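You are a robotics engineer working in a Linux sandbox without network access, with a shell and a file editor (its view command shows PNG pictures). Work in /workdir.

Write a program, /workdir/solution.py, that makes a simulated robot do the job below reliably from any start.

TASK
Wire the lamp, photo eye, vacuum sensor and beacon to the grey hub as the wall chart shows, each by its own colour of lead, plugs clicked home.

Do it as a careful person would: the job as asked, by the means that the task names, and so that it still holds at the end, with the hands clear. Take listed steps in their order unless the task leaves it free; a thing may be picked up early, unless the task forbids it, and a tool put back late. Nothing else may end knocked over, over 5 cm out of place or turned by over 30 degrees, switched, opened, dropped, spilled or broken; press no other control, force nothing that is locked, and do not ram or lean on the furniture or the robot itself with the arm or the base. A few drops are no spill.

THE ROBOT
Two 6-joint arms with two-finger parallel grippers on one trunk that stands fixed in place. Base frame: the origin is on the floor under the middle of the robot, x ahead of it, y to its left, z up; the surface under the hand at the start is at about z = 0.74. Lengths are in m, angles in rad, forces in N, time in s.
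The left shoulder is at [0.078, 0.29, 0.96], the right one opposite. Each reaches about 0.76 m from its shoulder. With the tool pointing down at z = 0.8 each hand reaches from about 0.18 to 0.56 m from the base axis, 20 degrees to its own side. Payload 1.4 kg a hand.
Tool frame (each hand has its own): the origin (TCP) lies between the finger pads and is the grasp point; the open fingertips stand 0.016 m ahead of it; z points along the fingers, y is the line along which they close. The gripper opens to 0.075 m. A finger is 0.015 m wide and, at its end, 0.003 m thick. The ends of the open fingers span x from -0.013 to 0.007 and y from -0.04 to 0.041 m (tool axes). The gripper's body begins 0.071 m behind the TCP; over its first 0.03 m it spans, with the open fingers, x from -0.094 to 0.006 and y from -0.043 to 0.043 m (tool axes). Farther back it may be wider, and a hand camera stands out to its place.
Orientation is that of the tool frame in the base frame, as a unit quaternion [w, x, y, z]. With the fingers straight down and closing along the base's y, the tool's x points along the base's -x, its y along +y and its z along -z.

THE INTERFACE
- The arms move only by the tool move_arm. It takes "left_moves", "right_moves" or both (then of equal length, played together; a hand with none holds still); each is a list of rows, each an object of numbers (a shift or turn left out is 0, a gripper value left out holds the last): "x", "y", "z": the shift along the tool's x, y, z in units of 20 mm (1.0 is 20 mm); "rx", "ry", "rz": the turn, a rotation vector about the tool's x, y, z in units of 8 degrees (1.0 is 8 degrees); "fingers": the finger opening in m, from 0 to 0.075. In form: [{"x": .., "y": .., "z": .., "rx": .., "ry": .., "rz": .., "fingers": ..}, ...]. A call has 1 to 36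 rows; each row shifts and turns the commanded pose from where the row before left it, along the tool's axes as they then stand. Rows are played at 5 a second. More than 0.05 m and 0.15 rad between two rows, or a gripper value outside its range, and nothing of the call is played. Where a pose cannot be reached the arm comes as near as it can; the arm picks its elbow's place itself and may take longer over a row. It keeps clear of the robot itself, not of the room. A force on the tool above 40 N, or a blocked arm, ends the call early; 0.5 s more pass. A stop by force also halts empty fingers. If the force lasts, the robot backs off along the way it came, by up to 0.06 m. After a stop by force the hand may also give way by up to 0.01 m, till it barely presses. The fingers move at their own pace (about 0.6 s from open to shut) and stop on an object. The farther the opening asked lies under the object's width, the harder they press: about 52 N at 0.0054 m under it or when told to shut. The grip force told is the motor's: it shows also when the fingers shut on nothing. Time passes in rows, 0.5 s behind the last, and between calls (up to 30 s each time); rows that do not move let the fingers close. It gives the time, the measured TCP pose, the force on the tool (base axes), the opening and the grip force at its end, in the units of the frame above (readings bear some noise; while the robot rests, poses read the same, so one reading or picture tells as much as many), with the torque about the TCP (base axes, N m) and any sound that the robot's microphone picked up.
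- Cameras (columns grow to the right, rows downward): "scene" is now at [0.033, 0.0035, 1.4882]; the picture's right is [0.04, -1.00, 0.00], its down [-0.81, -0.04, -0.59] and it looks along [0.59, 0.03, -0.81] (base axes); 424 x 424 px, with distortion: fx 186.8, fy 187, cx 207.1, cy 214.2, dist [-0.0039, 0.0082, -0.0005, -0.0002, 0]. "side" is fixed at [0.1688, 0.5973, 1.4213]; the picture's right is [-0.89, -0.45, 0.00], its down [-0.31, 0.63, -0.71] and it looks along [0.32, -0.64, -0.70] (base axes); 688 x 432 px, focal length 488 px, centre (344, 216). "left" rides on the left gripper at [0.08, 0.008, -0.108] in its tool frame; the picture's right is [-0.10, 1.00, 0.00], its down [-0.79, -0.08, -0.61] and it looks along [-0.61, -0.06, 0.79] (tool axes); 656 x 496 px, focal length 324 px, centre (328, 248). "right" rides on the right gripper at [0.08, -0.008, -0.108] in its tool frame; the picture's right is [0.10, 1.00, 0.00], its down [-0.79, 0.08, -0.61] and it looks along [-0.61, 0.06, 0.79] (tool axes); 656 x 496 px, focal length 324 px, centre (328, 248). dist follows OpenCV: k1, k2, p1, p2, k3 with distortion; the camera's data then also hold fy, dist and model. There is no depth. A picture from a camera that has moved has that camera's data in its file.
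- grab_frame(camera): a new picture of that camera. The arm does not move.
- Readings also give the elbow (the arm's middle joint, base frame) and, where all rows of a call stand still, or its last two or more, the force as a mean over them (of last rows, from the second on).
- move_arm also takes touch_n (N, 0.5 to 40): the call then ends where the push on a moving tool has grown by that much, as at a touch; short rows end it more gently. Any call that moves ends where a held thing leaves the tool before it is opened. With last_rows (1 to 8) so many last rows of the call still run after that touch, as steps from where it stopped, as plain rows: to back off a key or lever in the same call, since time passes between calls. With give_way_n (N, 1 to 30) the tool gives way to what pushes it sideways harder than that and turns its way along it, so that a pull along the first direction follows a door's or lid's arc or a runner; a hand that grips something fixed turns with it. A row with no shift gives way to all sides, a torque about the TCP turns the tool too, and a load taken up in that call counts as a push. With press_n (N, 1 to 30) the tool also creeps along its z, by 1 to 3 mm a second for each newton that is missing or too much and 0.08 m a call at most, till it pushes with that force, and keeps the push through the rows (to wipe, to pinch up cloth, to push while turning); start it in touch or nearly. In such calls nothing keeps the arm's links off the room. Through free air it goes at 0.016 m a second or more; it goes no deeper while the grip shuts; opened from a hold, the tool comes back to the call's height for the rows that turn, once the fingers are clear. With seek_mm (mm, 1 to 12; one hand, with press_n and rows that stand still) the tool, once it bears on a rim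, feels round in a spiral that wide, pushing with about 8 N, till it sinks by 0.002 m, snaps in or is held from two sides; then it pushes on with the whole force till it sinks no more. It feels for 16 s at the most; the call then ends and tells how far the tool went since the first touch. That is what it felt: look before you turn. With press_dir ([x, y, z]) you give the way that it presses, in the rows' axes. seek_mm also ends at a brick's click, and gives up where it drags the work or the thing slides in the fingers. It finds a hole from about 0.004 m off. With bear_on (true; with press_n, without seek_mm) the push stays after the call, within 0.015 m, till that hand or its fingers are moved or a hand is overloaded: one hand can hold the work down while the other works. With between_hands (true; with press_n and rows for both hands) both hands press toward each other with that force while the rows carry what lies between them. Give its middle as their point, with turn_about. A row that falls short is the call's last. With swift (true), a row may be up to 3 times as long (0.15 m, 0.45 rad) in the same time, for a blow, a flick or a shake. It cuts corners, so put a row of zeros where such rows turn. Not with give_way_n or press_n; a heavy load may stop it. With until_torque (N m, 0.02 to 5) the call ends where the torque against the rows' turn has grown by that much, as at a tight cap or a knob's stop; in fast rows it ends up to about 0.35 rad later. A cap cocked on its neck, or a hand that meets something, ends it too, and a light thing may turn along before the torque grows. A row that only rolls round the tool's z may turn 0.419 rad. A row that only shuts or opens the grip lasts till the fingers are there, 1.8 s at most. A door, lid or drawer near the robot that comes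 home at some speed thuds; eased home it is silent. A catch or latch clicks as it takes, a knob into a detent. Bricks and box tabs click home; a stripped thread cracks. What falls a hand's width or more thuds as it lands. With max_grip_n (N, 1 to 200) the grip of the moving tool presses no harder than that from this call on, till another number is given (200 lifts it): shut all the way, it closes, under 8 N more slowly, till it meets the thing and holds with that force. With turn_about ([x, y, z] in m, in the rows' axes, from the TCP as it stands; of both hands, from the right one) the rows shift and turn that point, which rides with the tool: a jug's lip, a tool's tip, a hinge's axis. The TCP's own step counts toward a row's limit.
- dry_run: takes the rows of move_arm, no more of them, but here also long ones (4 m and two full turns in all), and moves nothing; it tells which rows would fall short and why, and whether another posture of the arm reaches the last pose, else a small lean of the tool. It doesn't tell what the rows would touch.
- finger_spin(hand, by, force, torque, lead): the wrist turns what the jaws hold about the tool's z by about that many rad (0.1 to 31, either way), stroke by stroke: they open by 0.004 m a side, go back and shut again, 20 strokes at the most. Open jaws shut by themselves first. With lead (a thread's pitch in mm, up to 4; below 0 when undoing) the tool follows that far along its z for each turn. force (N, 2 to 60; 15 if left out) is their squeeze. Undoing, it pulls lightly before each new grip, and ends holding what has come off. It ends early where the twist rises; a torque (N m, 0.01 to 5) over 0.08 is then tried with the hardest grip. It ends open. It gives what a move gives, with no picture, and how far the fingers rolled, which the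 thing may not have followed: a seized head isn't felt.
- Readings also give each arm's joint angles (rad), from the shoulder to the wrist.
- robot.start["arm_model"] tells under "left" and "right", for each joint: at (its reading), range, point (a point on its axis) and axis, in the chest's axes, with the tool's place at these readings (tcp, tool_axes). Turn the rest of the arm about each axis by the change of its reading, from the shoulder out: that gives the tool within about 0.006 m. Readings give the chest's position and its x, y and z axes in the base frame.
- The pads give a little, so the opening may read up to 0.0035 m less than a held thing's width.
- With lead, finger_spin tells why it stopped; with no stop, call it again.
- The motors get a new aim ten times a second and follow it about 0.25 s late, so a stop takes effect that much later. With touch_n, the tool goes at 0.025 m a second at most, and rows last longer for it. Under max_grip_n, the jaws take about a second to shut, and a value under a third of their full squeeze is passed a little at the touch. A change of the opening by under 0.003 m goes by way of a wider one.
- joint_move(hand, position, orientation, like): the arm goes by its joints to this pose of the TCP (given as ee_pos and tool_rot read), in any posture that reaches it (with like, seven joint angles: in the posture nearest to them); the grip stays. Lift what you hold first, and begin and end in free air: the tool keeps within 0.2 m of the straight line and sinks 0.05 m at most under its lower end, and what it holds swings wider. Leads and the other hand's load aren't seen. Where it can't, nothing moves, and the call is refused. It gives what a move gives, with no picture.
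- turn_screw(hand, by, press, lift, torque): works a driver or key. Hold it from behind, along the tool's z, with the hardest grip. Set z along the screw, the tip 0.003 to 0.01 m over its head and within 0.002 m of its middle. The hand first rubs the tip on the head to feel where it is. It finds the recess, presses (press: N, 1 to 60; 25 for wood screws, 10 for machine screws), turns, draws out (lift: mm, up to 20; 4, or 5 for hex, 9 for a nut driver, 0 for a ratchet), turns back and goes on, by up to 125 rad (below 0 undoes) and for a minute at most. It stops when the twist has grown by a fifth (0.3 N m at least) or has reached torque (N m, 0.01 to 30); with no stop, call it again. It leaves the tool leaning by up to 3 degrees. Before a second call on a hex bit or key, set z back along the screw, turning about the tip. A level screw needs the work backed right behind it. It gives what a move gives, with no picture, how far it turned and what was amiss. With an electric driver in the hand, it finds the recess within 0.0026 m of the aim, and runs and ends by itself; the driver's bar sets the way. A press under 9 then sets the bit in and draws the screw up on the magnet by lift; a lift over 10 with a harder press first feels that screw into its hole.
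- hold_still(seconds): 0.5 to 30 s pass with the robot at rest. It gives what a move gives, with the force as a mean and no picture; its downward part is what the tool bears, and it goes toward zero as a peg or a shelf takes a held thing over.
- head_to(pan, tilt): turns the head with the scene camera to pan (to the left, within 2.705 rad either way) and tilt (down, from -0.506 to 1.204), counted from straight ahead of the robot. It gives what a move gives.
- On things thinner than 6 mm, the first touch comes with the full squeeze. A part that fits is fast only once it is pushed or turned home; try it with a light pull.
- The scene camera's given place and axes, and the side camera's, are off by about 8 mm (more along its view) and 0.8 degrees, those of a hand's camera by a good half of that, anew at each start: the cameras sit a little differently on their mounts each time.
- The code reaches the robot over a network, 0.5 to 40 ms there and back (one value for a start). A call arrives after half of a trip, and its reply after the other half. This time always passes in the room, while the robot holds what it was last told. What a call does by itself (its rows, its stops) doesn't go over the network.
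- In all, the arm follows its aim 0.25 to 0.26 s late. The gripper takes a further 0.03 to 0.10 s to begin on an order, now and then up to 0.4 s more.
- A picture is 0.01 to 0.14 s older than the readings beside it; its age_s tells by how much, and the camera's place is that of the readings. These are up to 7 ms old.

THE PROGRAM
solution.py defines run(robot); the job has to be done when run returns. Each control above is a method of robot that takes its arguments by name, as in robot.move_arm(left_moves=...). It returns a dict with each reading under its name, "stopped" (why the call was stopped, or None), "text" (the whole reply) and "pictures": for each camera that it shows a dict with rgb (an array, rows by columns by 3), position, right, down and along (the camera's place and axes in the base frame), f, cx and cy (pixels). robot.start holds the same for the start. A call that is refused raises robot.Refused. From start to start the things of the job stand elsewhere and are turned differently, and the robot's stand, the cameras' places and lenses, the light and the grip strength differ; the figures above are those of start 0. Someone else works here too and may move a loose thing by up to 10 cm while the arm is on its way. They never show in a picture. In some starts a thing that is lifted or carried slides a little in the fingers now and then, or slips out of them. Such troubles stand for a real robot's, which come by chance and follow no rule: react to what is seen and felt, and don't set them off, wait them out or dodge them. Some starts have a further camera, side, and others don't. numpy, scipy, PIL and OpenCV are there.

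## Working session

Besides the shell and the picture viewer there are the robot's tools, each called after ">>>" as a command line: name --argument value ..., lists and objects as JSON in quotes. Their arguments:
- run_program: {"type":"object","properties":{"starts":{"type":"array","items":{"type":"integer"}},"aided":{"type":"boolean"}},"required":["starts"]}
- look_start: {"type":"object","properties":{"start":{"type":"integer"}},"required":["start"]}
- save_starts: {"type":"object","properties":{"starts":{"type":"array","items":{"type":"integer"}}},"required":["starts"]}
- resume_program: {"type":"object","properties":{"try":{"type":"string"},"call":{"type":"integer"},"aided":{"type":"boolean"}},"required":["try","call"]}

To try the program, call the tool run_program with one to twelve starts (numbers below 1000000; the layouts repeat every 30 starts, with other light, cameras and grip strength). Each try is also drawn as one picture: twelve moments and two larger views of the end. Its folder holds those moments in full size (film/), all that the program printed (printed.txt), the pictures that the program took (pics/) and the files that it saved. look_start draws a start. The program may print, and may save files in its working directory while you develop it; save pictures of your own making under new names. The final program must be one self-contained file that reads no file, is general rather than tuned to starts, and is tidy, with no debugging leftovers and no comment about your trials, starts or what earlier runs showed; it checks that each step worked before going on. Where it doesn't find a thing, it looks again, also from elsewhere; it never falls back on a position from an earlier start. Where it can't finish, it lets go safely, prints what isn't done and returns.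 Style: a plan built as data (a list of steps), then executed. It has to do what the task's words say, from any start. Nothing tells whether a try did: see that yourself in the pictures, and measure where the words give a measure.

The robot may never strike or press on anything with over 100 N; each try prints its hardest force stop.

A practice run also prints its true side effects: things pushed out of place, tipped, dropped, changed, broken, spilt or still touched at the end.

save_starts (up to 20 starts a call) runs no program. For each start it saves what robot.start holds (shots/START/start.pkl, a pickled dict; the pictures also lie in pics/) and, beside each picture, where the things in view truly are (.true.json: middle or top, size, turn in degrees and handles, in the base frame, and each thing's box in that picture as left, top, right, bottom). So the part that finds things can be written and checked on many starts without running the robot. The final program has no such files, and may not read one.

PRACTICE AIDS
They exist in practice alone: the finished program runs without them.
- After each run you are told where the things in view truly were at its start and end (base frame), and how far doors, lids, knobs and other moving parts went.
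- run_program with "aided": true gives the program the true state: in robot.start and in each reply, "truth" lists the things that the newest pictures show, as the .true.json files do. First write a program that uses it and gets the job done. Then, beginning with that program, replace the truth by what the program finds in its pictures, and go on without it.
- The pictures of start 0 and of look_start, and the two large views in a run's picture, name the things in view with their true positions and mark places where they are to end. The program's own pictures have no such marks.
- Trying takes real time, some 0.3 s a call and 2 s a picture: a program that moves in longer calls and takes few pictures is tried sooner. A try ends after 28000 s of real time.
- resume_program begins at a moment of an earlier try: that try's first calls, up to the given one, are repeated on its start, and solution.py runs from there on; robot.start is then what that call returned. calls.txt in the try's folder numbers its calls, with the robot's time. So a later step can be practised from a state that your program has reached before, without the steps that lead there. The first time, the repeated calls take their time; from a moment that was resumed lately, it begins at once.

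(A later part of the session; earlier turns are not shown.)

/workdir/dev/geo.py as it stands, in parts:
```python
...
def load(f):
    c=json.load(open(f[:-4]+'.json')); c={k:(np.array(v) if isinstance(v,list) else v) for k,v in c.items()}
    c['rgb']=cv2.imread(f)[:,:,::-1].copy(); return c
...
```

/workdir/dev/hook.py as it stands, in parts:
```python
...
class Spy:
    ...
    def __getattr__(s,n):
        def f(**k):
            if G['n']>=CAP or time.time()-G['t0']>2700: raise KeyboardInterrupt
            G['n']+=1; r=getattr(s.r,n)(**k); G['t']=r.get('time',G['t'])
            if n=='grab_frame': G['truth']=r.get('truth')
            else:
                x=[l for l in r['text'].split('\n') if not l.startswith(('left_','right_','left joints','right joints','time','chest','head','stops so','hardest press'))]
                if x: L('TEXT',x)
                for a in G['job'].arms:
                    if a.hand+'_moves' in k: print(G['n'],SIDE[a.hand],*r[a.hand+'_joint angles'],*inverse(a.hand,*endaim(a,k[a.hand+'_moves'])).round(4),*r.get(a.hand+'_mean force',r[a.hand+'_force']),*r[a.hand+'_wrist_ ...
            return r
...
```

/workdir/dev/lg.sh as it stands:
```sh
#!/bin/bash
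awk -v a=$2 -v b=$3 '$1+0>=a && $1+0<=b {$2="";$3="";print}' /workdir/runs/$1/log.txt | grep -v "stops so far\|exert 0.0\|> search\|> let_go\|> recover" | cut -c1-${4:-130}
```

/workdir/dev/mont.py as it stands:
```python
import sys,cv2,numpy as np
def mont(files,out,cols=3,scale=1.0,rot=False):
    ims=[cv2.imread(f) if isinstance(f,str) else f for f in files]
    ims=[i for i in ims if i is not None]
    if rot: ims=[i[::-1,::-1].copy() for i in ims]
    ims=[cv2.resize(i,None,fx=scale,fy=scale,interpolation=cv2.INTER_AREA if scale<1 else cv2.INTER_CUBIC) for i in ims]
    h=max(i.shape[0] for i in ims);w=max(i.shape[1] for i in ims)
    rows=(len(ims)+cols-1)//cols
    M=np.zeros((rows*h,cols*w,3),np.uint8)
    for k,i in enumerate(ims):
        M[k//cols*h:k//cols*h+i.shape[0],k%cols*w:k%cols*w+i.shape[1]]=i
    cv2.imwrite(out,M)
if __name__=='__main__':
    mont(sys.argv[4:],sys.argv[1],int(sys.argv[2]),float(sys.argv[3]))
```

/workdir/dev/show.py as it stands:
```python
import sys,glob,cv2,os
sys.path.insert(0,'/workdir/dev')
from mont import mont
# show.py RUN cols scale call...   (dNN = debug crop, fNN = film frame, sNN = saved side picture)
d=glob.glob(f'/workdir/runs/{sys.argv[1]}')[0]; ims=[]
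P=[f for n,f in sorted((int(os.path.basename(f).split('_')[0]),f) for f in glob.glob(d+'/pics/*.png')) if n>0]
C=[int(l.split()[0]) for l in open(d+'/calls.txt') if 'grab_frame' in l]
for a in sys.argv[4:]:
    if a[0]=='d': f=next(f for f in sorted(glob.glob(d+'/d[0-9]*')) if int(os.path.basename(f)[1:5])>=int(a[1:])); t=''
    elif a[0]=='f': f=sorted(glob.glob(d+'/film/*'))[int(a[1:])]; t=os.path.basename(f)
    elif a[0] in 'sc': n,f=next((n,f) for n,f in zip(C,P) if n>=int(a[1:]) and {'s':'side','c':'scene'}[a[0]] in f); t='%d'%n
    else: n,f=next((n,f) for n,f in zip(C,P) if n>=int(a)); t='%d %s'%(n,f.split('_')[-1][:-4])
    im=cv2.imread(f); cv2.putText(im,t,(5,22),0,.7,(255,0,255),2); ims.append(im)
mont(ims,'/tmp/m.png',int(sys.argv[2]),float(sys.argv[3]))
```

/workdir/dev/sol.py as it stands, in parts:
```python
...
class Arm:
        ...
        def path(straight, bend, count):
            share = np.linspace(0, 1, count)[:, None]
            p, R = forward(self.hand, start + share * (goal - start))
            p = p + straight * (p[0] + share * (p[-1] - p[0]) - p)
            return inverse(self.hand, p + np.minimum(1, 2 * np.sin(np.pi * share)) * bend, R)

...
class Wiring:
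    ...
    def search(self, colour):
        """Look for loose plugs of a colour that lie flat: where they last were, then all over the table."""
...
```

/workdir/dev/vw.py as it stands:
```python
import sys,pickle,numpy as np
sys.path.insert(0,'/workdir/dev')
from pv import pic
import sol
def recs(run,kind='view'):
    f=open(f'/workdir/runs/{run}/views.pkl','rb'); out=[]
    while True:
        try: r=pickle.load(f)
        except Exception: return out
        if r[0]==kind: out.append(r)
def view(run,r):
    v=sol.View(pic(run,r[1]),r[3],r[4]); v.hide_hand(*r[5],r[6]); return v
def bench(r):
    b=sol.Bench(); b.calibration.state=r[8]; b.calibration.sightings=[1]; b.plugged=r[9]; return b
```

View /tmp/m.png

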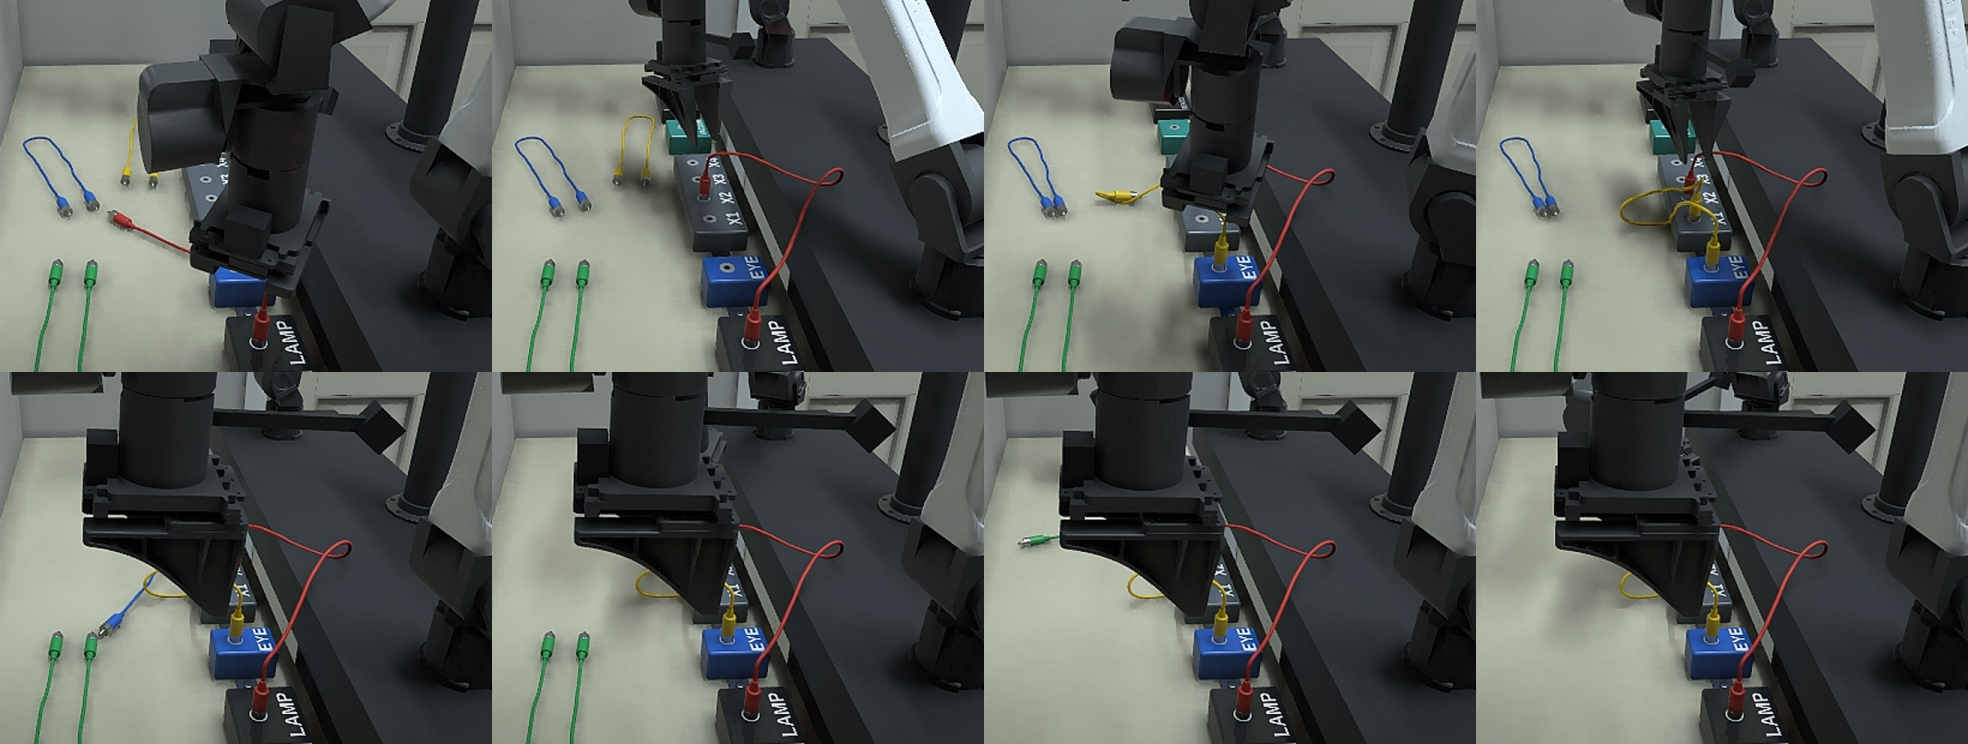

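```bash
cd /workdir/dev && cat > pv.py <<'E'
import sys,glob,os,json,cv2,re,numpy as np,functools
@functools.lru_cache(None)
def table(run):
    d=glob.glob(f'/workdir/runs/{run}')[0]
    P=[f for n,f in sorted((int(os.path.basename(f).split('_')[0]),f) for f in glob.glob(d+'/pics/*.png')) if n>0]
    L=open(d+'/calls.txt').read().strip().split('\n'); C=[int(l.split()[0]) for l in L if 'grab_frame' in l]
    off=0
    if os.path.exists(d+'/log.txt') and (m:=re.search(r'(\d+) +\d+ +\d+ +END',open(d+'/log.txt').read())): off=int(L[-1].split()[0])-int(m[1])
    C=[c-off for c in C if c>off]
    return list(zip(C,P[-len(C):] if off else P))
def pic(run,call):
    n,f=next((n,f) for n,f in table(run) if n>=call); j=json.load(open(f[:-4]+'.json')); j['rgb']=cv2.imread(f)[:,:,::-1]; j['call']=n; return j
E
python3 - <<'E'
s=open('show.py').read()
i=s.index('P=[f for'); j=s.index('for a in sys.argv[4:]')
open('show.py','w').write(s[:i]+'from pv import table\nC,P=zip(*table(sys.argv[1]))\n'+s[j:])
E
cd ..; dev/lg.sh 031_start61 60 200 170 | grep -v "fit share" | head -70; python3 dev/show.py 031_start61 4 0.7 30 50 66 72 86 90 128 132 148 152 154 175
```

```text
66   grip right w 13.3 F [-0.3 -0.4 0.6] at [ 0.339 -0.009 0.758] z [-0.18 0.19 -0.97]
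68   held right a -103.6 s 16.0 off -0.9 w 13.3
68   > pass_over right [0.415 0.549 1.672 1.024 0.815 1.421] -0.004 -0.140 [0.866 0.5 0. ]
70   held right a -103.8 s 16.2 off -0.8 w 13.3
78   grip left w 12.9 F [-1. 1.6 -0.1] at [0.317 0.013 0.928] z [ 0.39 -0.68 -0.62]
81   > seat left X2 .
87   held left a -9.1 s -4.0 off 0.9 w 12.9
89   held left a -9.3 s -4.4 off 1.0 w 12.9
95   exert -11.0 F [-1. 0.4 7.7] pin [ 0.1 -0.5 1.8] tilt 0.2
96   TEXT ['heard: snap']
96   exert -20.0 F [-0.4 -0.3 15.8] pin [-0.2 -0.7 -4.6] tilt 0.5
101   > connect yellow X1 eye
101   > pick yellow {'eye': 0, 'X1': 3.5}
103   seen yybb [ 0.277 -0.113 0.747] yaw 83 [ 0.318 -0.118 0.746] yaw 83
103   grasp right cost 1.4 s 17.5 open 27 a -105 roll 0 [ 0.277 -0.113 0.747]
111   grip right w 13.3 F [-0.2 0.5 2.9] at [ 0.273 -0.093 0.759] z [-0.04 -0.26 -0.96]
113   held right a -102.3 s 17.0 off -1.9 w 13.3
113   > pass_over right [0.158 0.334 2.064 0.68 0.679 1.063] -0.003 -0.262 [ 0.592 0.775 -0.224]
115   held right a -102.6 s 17.3 off -1.7 w 13.3
123   grip left w 12.9 F [-0.8 1. -0. ] at [ 0.321 -0.07 0.926] z [ 0.47 -0.56 -0.69]
126   > seat left eye .
132   held left a -14.5 s -1.5 off -0.7 w 12.9
134   held left a -14.7 s -1.6 off -0.6 w 12.9
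141   exert -11.0 F [-0.9 3.5 14. ] pin [3.3 0.3 6. ] tilt 0.4
142   exert -20.0 F [ 0.6 3.5 22.4] pin [2.1 0.4 5.1] tilt 0.1
145   exert -11.0 F [-0.3 3.8 13.8] pin [ 2.3 -1. 5.9] tilt 1.1
146   exert -20.0 F [ 0.5 4.3 23.1] pin [ 1.5 -0.6 5.1] tilt 0.9
150   held left a -33.4 s -1.5 off 2.0 w 12.9
151   > seat left eye .
157   held left a -33.4 s -1.5 off 2.0 w 12.9
159   held left a -36.6 s -1.6 off 2.1 w 12.9
161   held left a -37.4 s -1.2 off 2.5 w 12.9
163   held left a -37.4 s -1.2 off 2.5 w 12.9
169   exert -11.0 F [0.8 3.1 9. ] pin [-0.6 -0.8 4.3] tilt 0.2
170   exert -20.0 F [ 0.9 4. 16.4] pin [-0.5 -0.3 3. ] tilt 0.3
171   exert -27.0 F [ 2.1 4.1 20.9] pin [-0.6 -0.4 2.3] tilt 1.0
174   exert -11.0 F [0.6 2.6 8.8] pin [-1.9 -1. 4.2] tilt 1.4
175   exert -20.0 F [ 0.8 3.6 15.8] pin [-2. -1. 2.7] tilt 1.5
176   exert -27.0 F [ 1.6 5. 20.9] pin [-1.9 -0.7 1.9] tilt 2.0
180   held left a -37.4 s -1.2 off 2.5 w 12.9
187   exert -11.0 F [1. 3.2 8.8] pin [ 1.6 -0.7 4.5] tilt 0.3
188   exert -20.0 F [ 1.9 3.9 16.2] pin [ 1.7 -0.5 3.5] tilt 0.4
189   exert -27.0 F [ 1.8 4.3 20.9] pin [ 1.8 -0.2 2.4] tilt 0.5
192   exert -11.0 F [1.1 3.1 8.4] pin [-5.8 -1.5 3.9] tilt 1.8
193   exert -20.0 F [ 1.1 3.4 15.8] pin [-6. -0.9 2.8] tilt 1.9
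194   exert -27.0 F [ 2.3 4.3 20.2] pin [-6.2 -0.9 2.1] tilt 2.5
197   > put_down left {'eye': 0, 'X1': 3.5}
```

View /tmp/m.png

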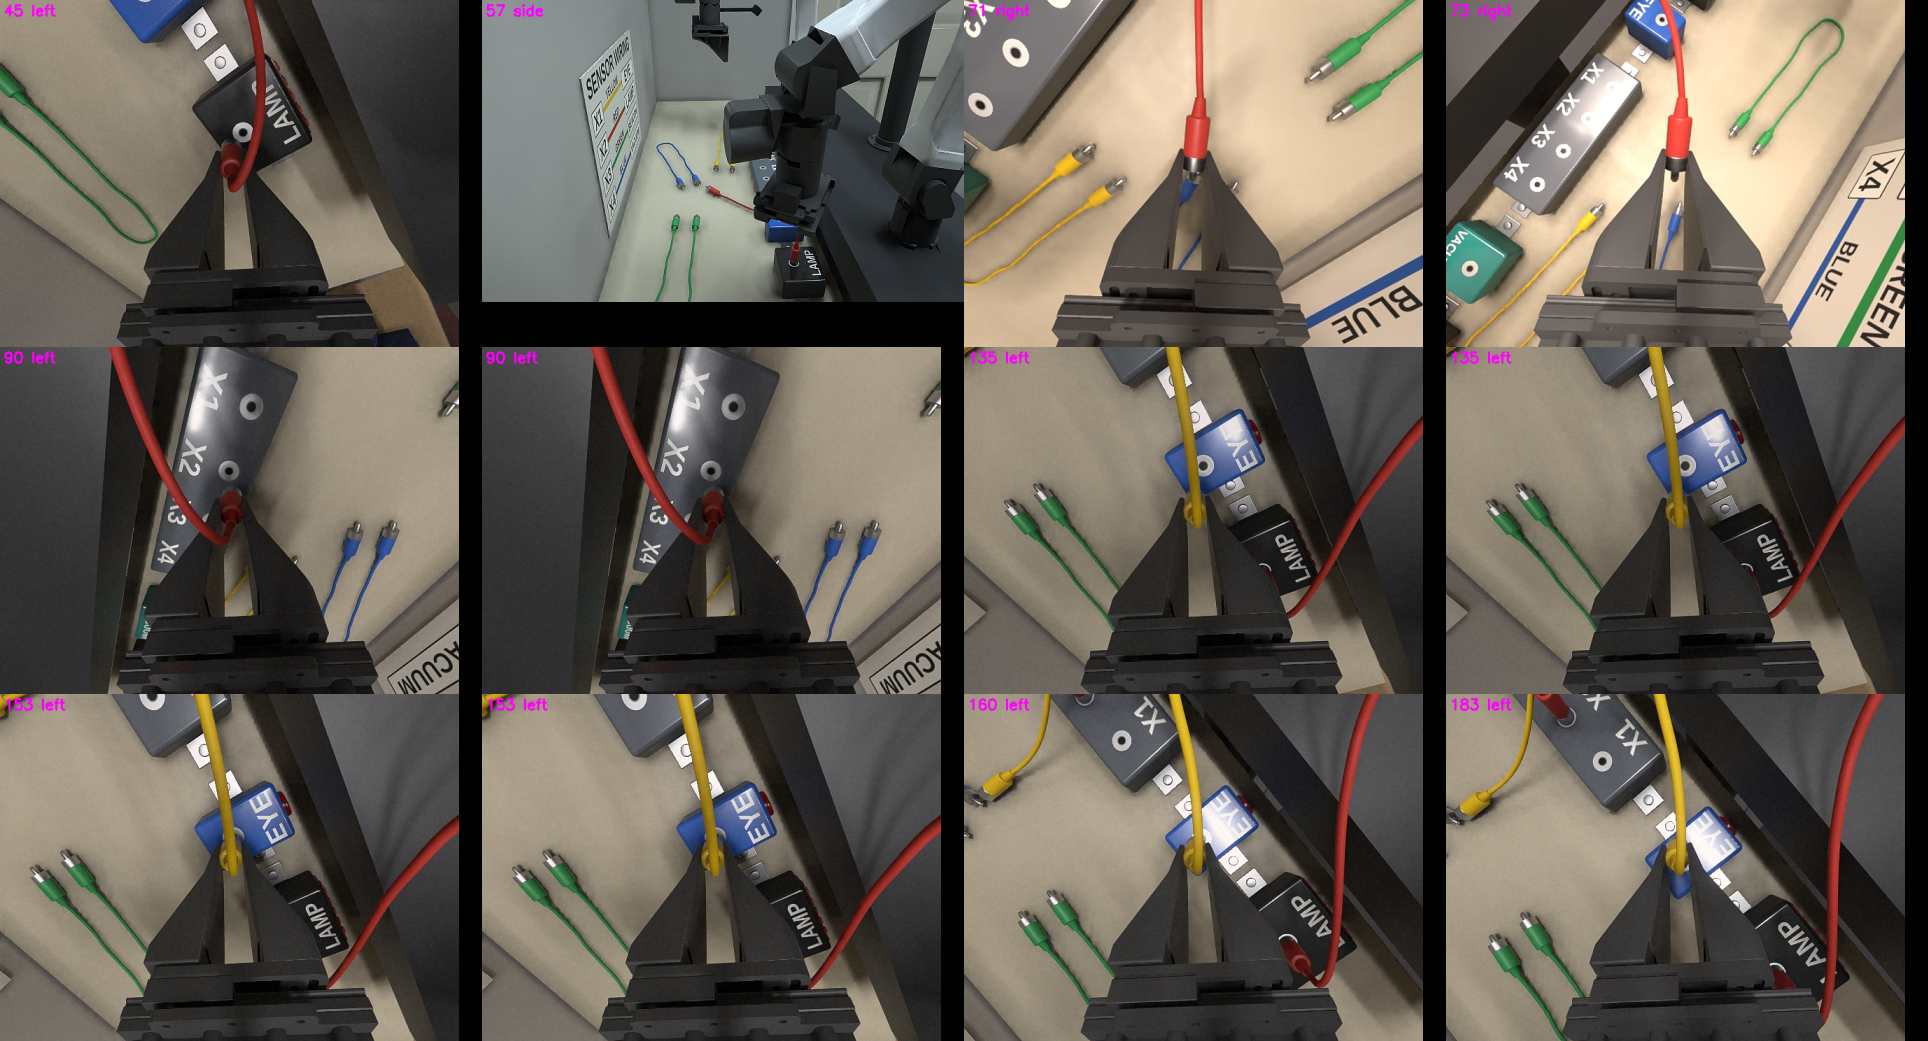

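```bash
cd /workdir && tail -5 runs/031_start61/calls.txt; tail -4 runs/031_start61/log.txt | cut -c1-100; grep -c . runs/031_start61/calls.txt; awk '$1>128 && $1<200' runs/031_start61/settle.txt; dev/lg.sh 031_start61 228 580 150 | grep -v "fit share\|TEXT\|seen" | cut -c1-110 | awk 'NR<=200' | grep -v "exert -11" | head -120
```

```text
918 1281.1 s grab_frame
919 1282.4 s move_arm
920 1282.4 s grab_frame
921 1284.2 s move_arm
922 1287.9 s move_arm
 848  1288  2644  cal [-0.5 -0.7  0.5  4.1 -0.6  2.6] [0.07 0.06 0.68 1.48 0.08] [-0.2  0.1  0.6] [-
 848  1288  2644  [[   0.6    0.4    0.1    0.    -0.    -0.     0.    -0.3]
 [ 299.4  184.9   75.    25.   -25.   -75.  -189.4 -307.4]
 [   6.6    7.    -0.4   -0.1    0.1    0.2    4.9   -1. ]]
922
132 1 2.0 20.7 0.7 -2.5
134 3 0.7 7.4 0.3 0.7
137 3 31.0 7.3 2.6 -3.0
148 1 2.0 4.0 0.5 -2.8
161 1 2.0 22.5 1.4 -2.4
163 2 0.7 7.5 0.1 -1.0
165 3 31.0 9.0 1.3 -2.1
178 1 2.0 4.4 1.1 -3.5
180 3 0.7 8.5 0.5 -0.1
183 3 31.0 8.1 1.2 -2.0
231   grip left w 12.9 F [-1.9 2.5 -0.1] at [ 0.329 -0.149 0.928] z [-0.2 -0.8 -0.56]
234   > seat left eye .
240   held left a -14.8 s -4.4 off -1.2 w 12.9
243   held left a -31.0 s -2.8 off 0.6 w 12.9
244   > seat left eye .
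250   held left a -31.5 s -2.7 off 0.4 w 12.9
253   held left a -31.5 s -2.5 off 0.4 w 12.9
260   exert -20.0 F [ 1.7 3.9 17.5] pin [ 1.7 -0. 4. ] tilt 0.2
261   exert -27.0 F [ 2.5 5.5 23.8] pin [1.5 0.1 3.2] tilt 0.1
265   exert -20.0 F [ 1.6 4.9 17.6] pin [-3.8 -3. 3.8] tilt 1.9
266   exert -27.0 F [ 2.9 5.5 22.9] pin [-4.2 -2.6 3.1] tilt 1.9
270   held left a -31.0 s -2.9 off -4.9 w 12.9
277   exert -20.0 F [ 1.2 3.9 18. ] pin [1.5 0.8 3.3] tilt 0.2
278   exert -27.0 F [ 3. 4.9 23.6] pin [1.3 0.9 2.3] tilt 0.5
282   exert -20.0 F [ 1.7 3. 15.8] pin [ 1.5 4.7 -0.2] tilt 1.2
283   exert -27.0 F [ 2.4 3.5 20.9] pin [ 1.1 4.9 -2.1] tilt 1.2
286   > put_down left {'eye': 0, 'X1': 3.5}
291   > pick yellow {'eye': 0, 'X1': 3.5}
293   grasp left cost 2.1 s 17.5 open 27 a -90 roll -8 [ 0.305 -0.025 0.744]
301   grip left w 12.9 F [-0.3 0.3 1.5] at [ 0.321 -0.015 0.757] z [ 0.09 -0.11 -0.99]
303   held left a -88.0 s 17.0 off -3.1 w 12.9
303   > pass_over left [0.587 0.75 1.36 1.208 0.771 1.88 ] -0.003 0.524 [0.966 0.166 0.198]
305   held left a -87.7 s 17.4 off -2.6 w 12.9
312   grip right w 13.6 F [-0.4 -0.3 0.5] at [ 0.323 -0.089 0.934] z [ 0.17 0.34 -0.92]
315   > seat right eye .
321   held right a 30.9 s -2.6 off -5.5 w 13.3
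323   held right a 30.6 s -2.4 off -5.7 w 13.3
329   exert -20.0 F [ 0.3 -0.8 8.9] pin [-2. -0.6 7.3] tilt 0.2
333   exert -20.0 F [2.1 0.8 9.4] pin [-2.2 0.2 7.4] tilt 2.2
338   held right a 30.4 s -2.5 off -5.6 w 13.3
346   exert -20.0 F [ 0. -0.3 9.4] pin [-1.2 -1.4 6.6] tilt 1.4
350   exert -20.0 F [2.1 1.7 9.9] pin [-1.3 -0.7 7.1] tilt 3.0
353   > put_down right {'eye': 0, 'X1': 3.5}
358   > pick yellow {'eye': 0, 'X1': 3.5}
360   grasp left cost 4.5 s 14.5 open 27 a -90 roll 0 [ 0.294 -0.122 0.748]
362   > pick yellow {'eye': 0, 'X1': 3.5}
364   grasp left cost 5.5 s 3.0 open 27 a -55 roll 0 [ 0.446 -0.006 0.742]
366   > pick yellow {'eye': 0, 'X1': 3.5}
368   grasp right cost 6.8 s -6.0 open 27 a -55 roll -8 [ 0.446 -0.011 0.744]
379   grip right w 12.6 F [-1.5 -0.7 4.5] at [ 0.438 -0.003 0.757] z [ 0.57 -0.14 -0.81]
381   held right a -55.0 s -4.6 off -4.3 w 12.9
381   > seat right eye .
386   held right a -55.9 s -3.7 off -4.2 w 12.9
388   held right a -55.8 s -3.8 off -4.3 w 12.9
390   held right a -56.5 s -3.5 off -4.3 w 12.9
393   held right a -55.7 s -3.9 off -4.2 w 12.9
402   exert -20.0 F [ 3.1 -2.3 15.3] pin [-1.7 -1.3 -3.1] tilt 9.0
403   exert -27.0 F [ 3.8 -2.1 24.8] pin [-3.6 -2.3 -5.8] tilt 12.6
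406   > seat right eye .
411   held right a -56.1 s -3.6 off -4.2 w 12.9
414   held right a -55.6 s -4.0 off -4.2 w 12.9
424   exert -20.0 F [ 2.6 -2.3 15.2] pin [-1.8 -1.2 -2.9] tilt 9.2
425   exert -27.0 F [ 1.9 -2.7 25.8] pin [-3.3 -1.7 -5.3] tilt 12.6
428   > seat right eye .
433   held right a -56.0 s -3.6 off -4.1 w 12.9
436   held right a -55.7 s -3.9 off -4.1 w 12.9
443   exert -20.0 F [ 2.8 -2.1 15.7] pin [-2.2 -1.3 -3.2] tilt 9.3
444   exert -27.0 F [ 1.8 -2.9 25.9] pin [-3.6 -1.9 -5.5] tilt 12.5
447   > put_down right {'eye': 0, 'X1': 3.5}
452   > pick yellow {'eye': 0, 'X1': 3.5}
456   grasp right cost 1.1 s 17.5 open 27 a -120 roll 0 [ 0.321 -0.077 0.745]
466   grip right w 13.3 F [-0.5 -0.7 2.3] at [ 0.322 -0.098 0.758] z [-0.02 0.5 -0.87]
468   held right a -120.9 s 16.3 off -0.6 w 13.3
468   > pass_over right [0.146 0.14 2.335 0.489 0.695 1.799] -0.003 -0.262 [ 1. -0. 0.]
470   held right a -121.1 s 16.4 off -1.3 w 13.3
479   grip left w 12.9 F [0.1 0.2 0.2] at [ 0.326 -0.08 0.909] z [ 0.01 -0.75 -0.66]
483   > seat left eye .
490   held left a -13.9 s -2.4 off -0.4 w 12.9
492   held left a -14.0 s -2.8 off -0.2 w 12.9
496   exert -20.0 F [ 2.2 4.9 20.1] pin [-2.3 1.2 -3.9] tilt 1.7
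501   > pick yellow {'X1': 3.5}
505   grasp left cost 4.5 s -6.0 open 27 a 90 roll 0 [ 0.302 -0.052 0.75 ]
514   grip left w 12.9 F [ 0.3 -0.6 1.6] at [ 0.31 -0.053 0.757] z [ 0.01 -0.01 -1. ]
516   held left a 86.2 s -6.8 off -2.8 w 12.9
516   > put_down left {'X1': 3.5}
521   > pick yellow {'X1': 3.5}
526   grasp right cost 2.3 s 17.5 open 27 a 111 roll 0 [ 0.294 -0.004 0.75 ]
536   grip right w 13.3 F [-0.3 -1.2 5.3] at [ 0.283 -0.018 0.758] z [ 0.18 0.32 -0.93]
538   held right a 108.8 s 16.8 off -3.6 w 13.3
538   > pass_over right [ 0.669 0.015 2.252 0.133 1.105 -0.456] -0.003 0.000 [-0.9 0.375 -0.224]
540   held right a 108.8 s 16.8 off -3.6 w 13.3
553   grip left w 12.9 F [0.4 0.1 0.4] at [0.332 0.016 0.928] z [-0.24 -0.83 -0.51]
556   > seat left X1 .
562   held left a -2.5 s -6.2 off 1.5 w 12.9
564   held left a -1.7 s -4.8 off 1.0 w 12.9
572   exert -20.0 F [-0.3 -0.4 17.4] pin [-2.2 0.4 -3.5] tilt 0.9
577   > connect blue X4 vacuum
577   > pick blue {'vacuum': 0, 'X4': 3.5}
579   > drag blue
```

```bash
cd /workdir && sed -i "s/G\['n'\]+=1; r=getattr(s.r,n)(\*\*k);/r=getattr(s.r,n)(**k); G['n']+=1;/" dev/hook.py; dev/lg.sh 031_start61 130 152 150 | grep "fit"; dev/lg.sh 031_start61 238 254 150 | grep "fit"; python3 dev/show.py 031_start61 4 1.0 d132 d134 d150 d157 d240 d243 d250 d490
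```

```text
132   fit share 0.56 moved [-0.3 -0.5 0.1]
132   fit share 0.31 moved [-0.8 -1.5 -1. ] SLID
134   fit share 0.62 moved [-0.1 -0.5 0. ]
134   fit share 0.62 moved [-1.2 -2.7 -1.5] SLID
150   fit share 0.62 moved [-0.2 -0.3 -0.4]
150   fit share 0.89 moved [0.1 0.5 0.3] SLID
240   fit share 0.88 moved [-0.5 -1. -0.5]
243   fit share 0.50 moved [2.1 3.4 2.3]
243   fit share 0.90 moved [ 0.8 0.7 -0.1] SLID
250   fit share 0.89 moved [-0.2 -0.1 0.1]
253   fit share 0.95 moved [-0.3 -0. 0.3]
```

View /tmp/m.png

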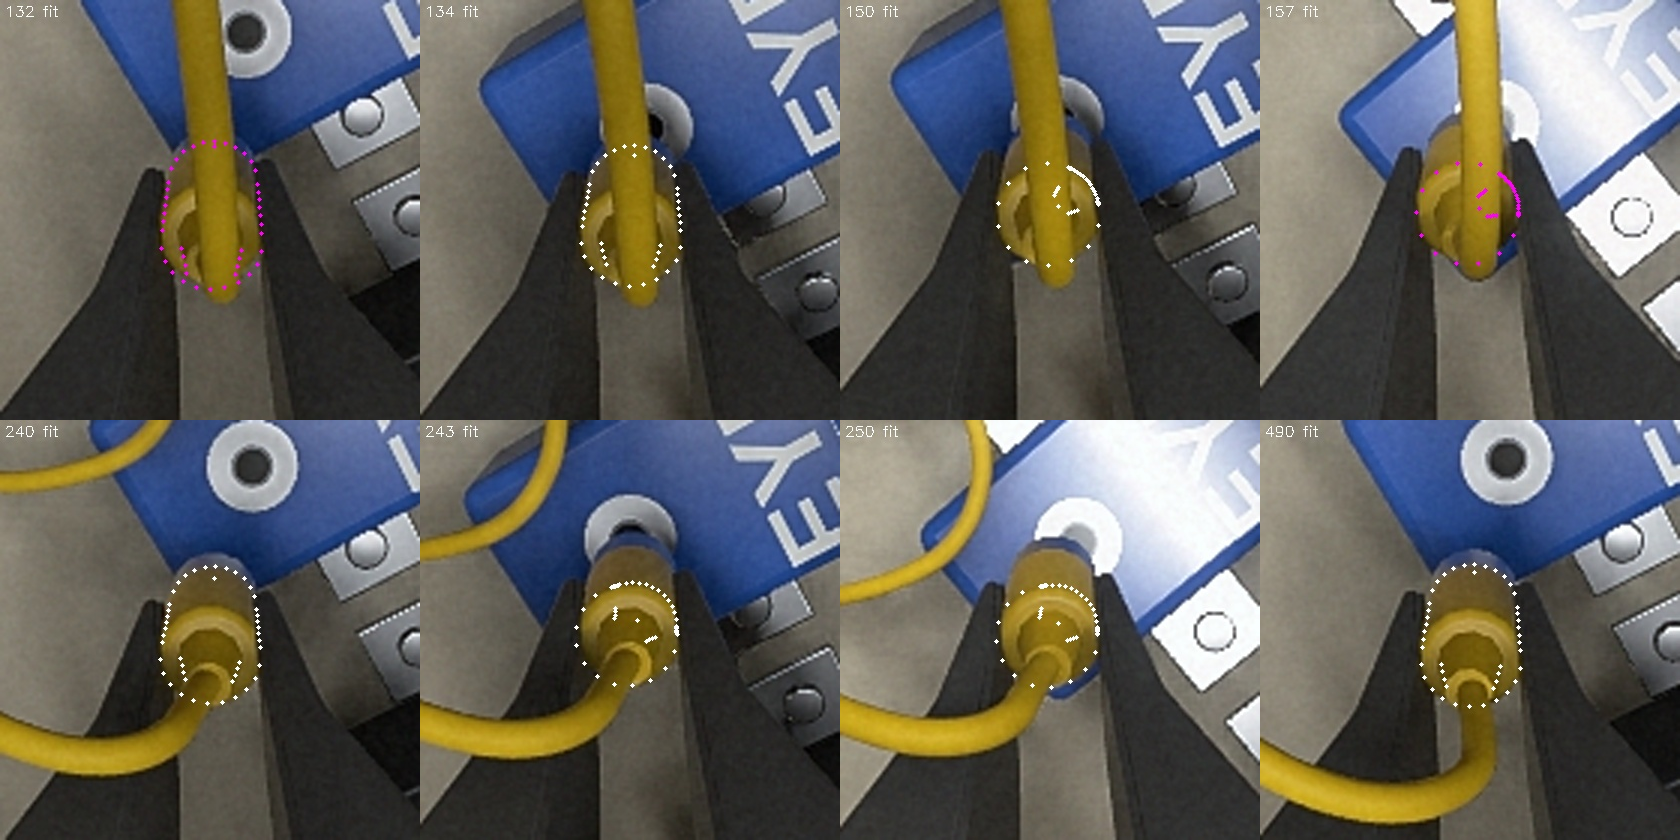

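```bash
cd /workdir/dev && python3 - <<'E'
import cv2,glob,os
from mont import mont
ims=[]
for r in ('017_start34','018_start58','030_start70','028_start47','031_start61','018_start47'):
    im=cv2.imread(f'/workdir/runs/{r}/film.png'); print(im.shape); h=im.shape[0]; ims.append(im[int(h*0.58):])
mont(ims,'/tmp/m.png',2,0.75)
from vw import *
for run in ('018_start47','028_start47','017_start34'):
    last={}
    for r in recs(run):
        for t in r[7] or []:
            if 'plug' in t['name'] and t.get('tilt',0)>170 or 'plug' in t['name'] and t.get('tilt',0)<10:
                if t['centre'][2]<0.8:
                    k=(t['name'][0],round(t['centre'][1],2)); last.setdefault(k,[])
                    if not last[k] or abs(last[k][-1][1]-t['yaw'])>3: last[k].append((r[1],t['yaw']))
    print(run,last)
E
```

```text
(1000, 1280, 3)
(1000, 1280, 3)
(1000, 1280, 3)
(1000, 1280, 3)
(1000, 1280, 3)
(1000, 1280, 3)
018_start47 {('r', 0.1): [(114, -57.0)], ('r', 0.37): [(291, 105.0)], ('g', 0.04): [(340, 76.0)], ('g', 0.05): [(416, 75.0)], ('g', -0.24): [(563, -172.0)], ('y', 0.14): [(609, -44.0)], ('y', 0.26): [(690, -111.0)], ('b', -0.01): [(737, -31.0)], ('b', -0.12): [(789, -13.0)]}
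028_start47 {('y', 0.26): [(2, -110.0)], ('y', 0.14): [(2, -45.0)], ('r', 0.1): [(2, -57.0)], ('r', 0.37): [(2, 103.0)], ('g', 0.04): [(2, 74.0)], ('g', -0.24): [(2, -174.0)], ('b', -0.12): [(2, -13.0)], ('b', -0.01): [(2, -31.0)], ('y', 0.15): [(41, -45.0)], ('y', 0.25): [(76, -106.0)]}
017_start34 {('g', -0.05): [(110, 17.0)], ('g', -0.06): [(141, 17.0)], ('g', -0.34): [(204, 44.0)], ('r', -0.01): [(247, -13.0)], ('r', 0.27): [(294, -90.0)], ('y', 0.04): [(353, -10.0)], ('y', 0.15): [(394, -32.0)], ('b', -0.1): [(458, 145.0)], ('b', -0.22): [(541, 60.0)]}
```

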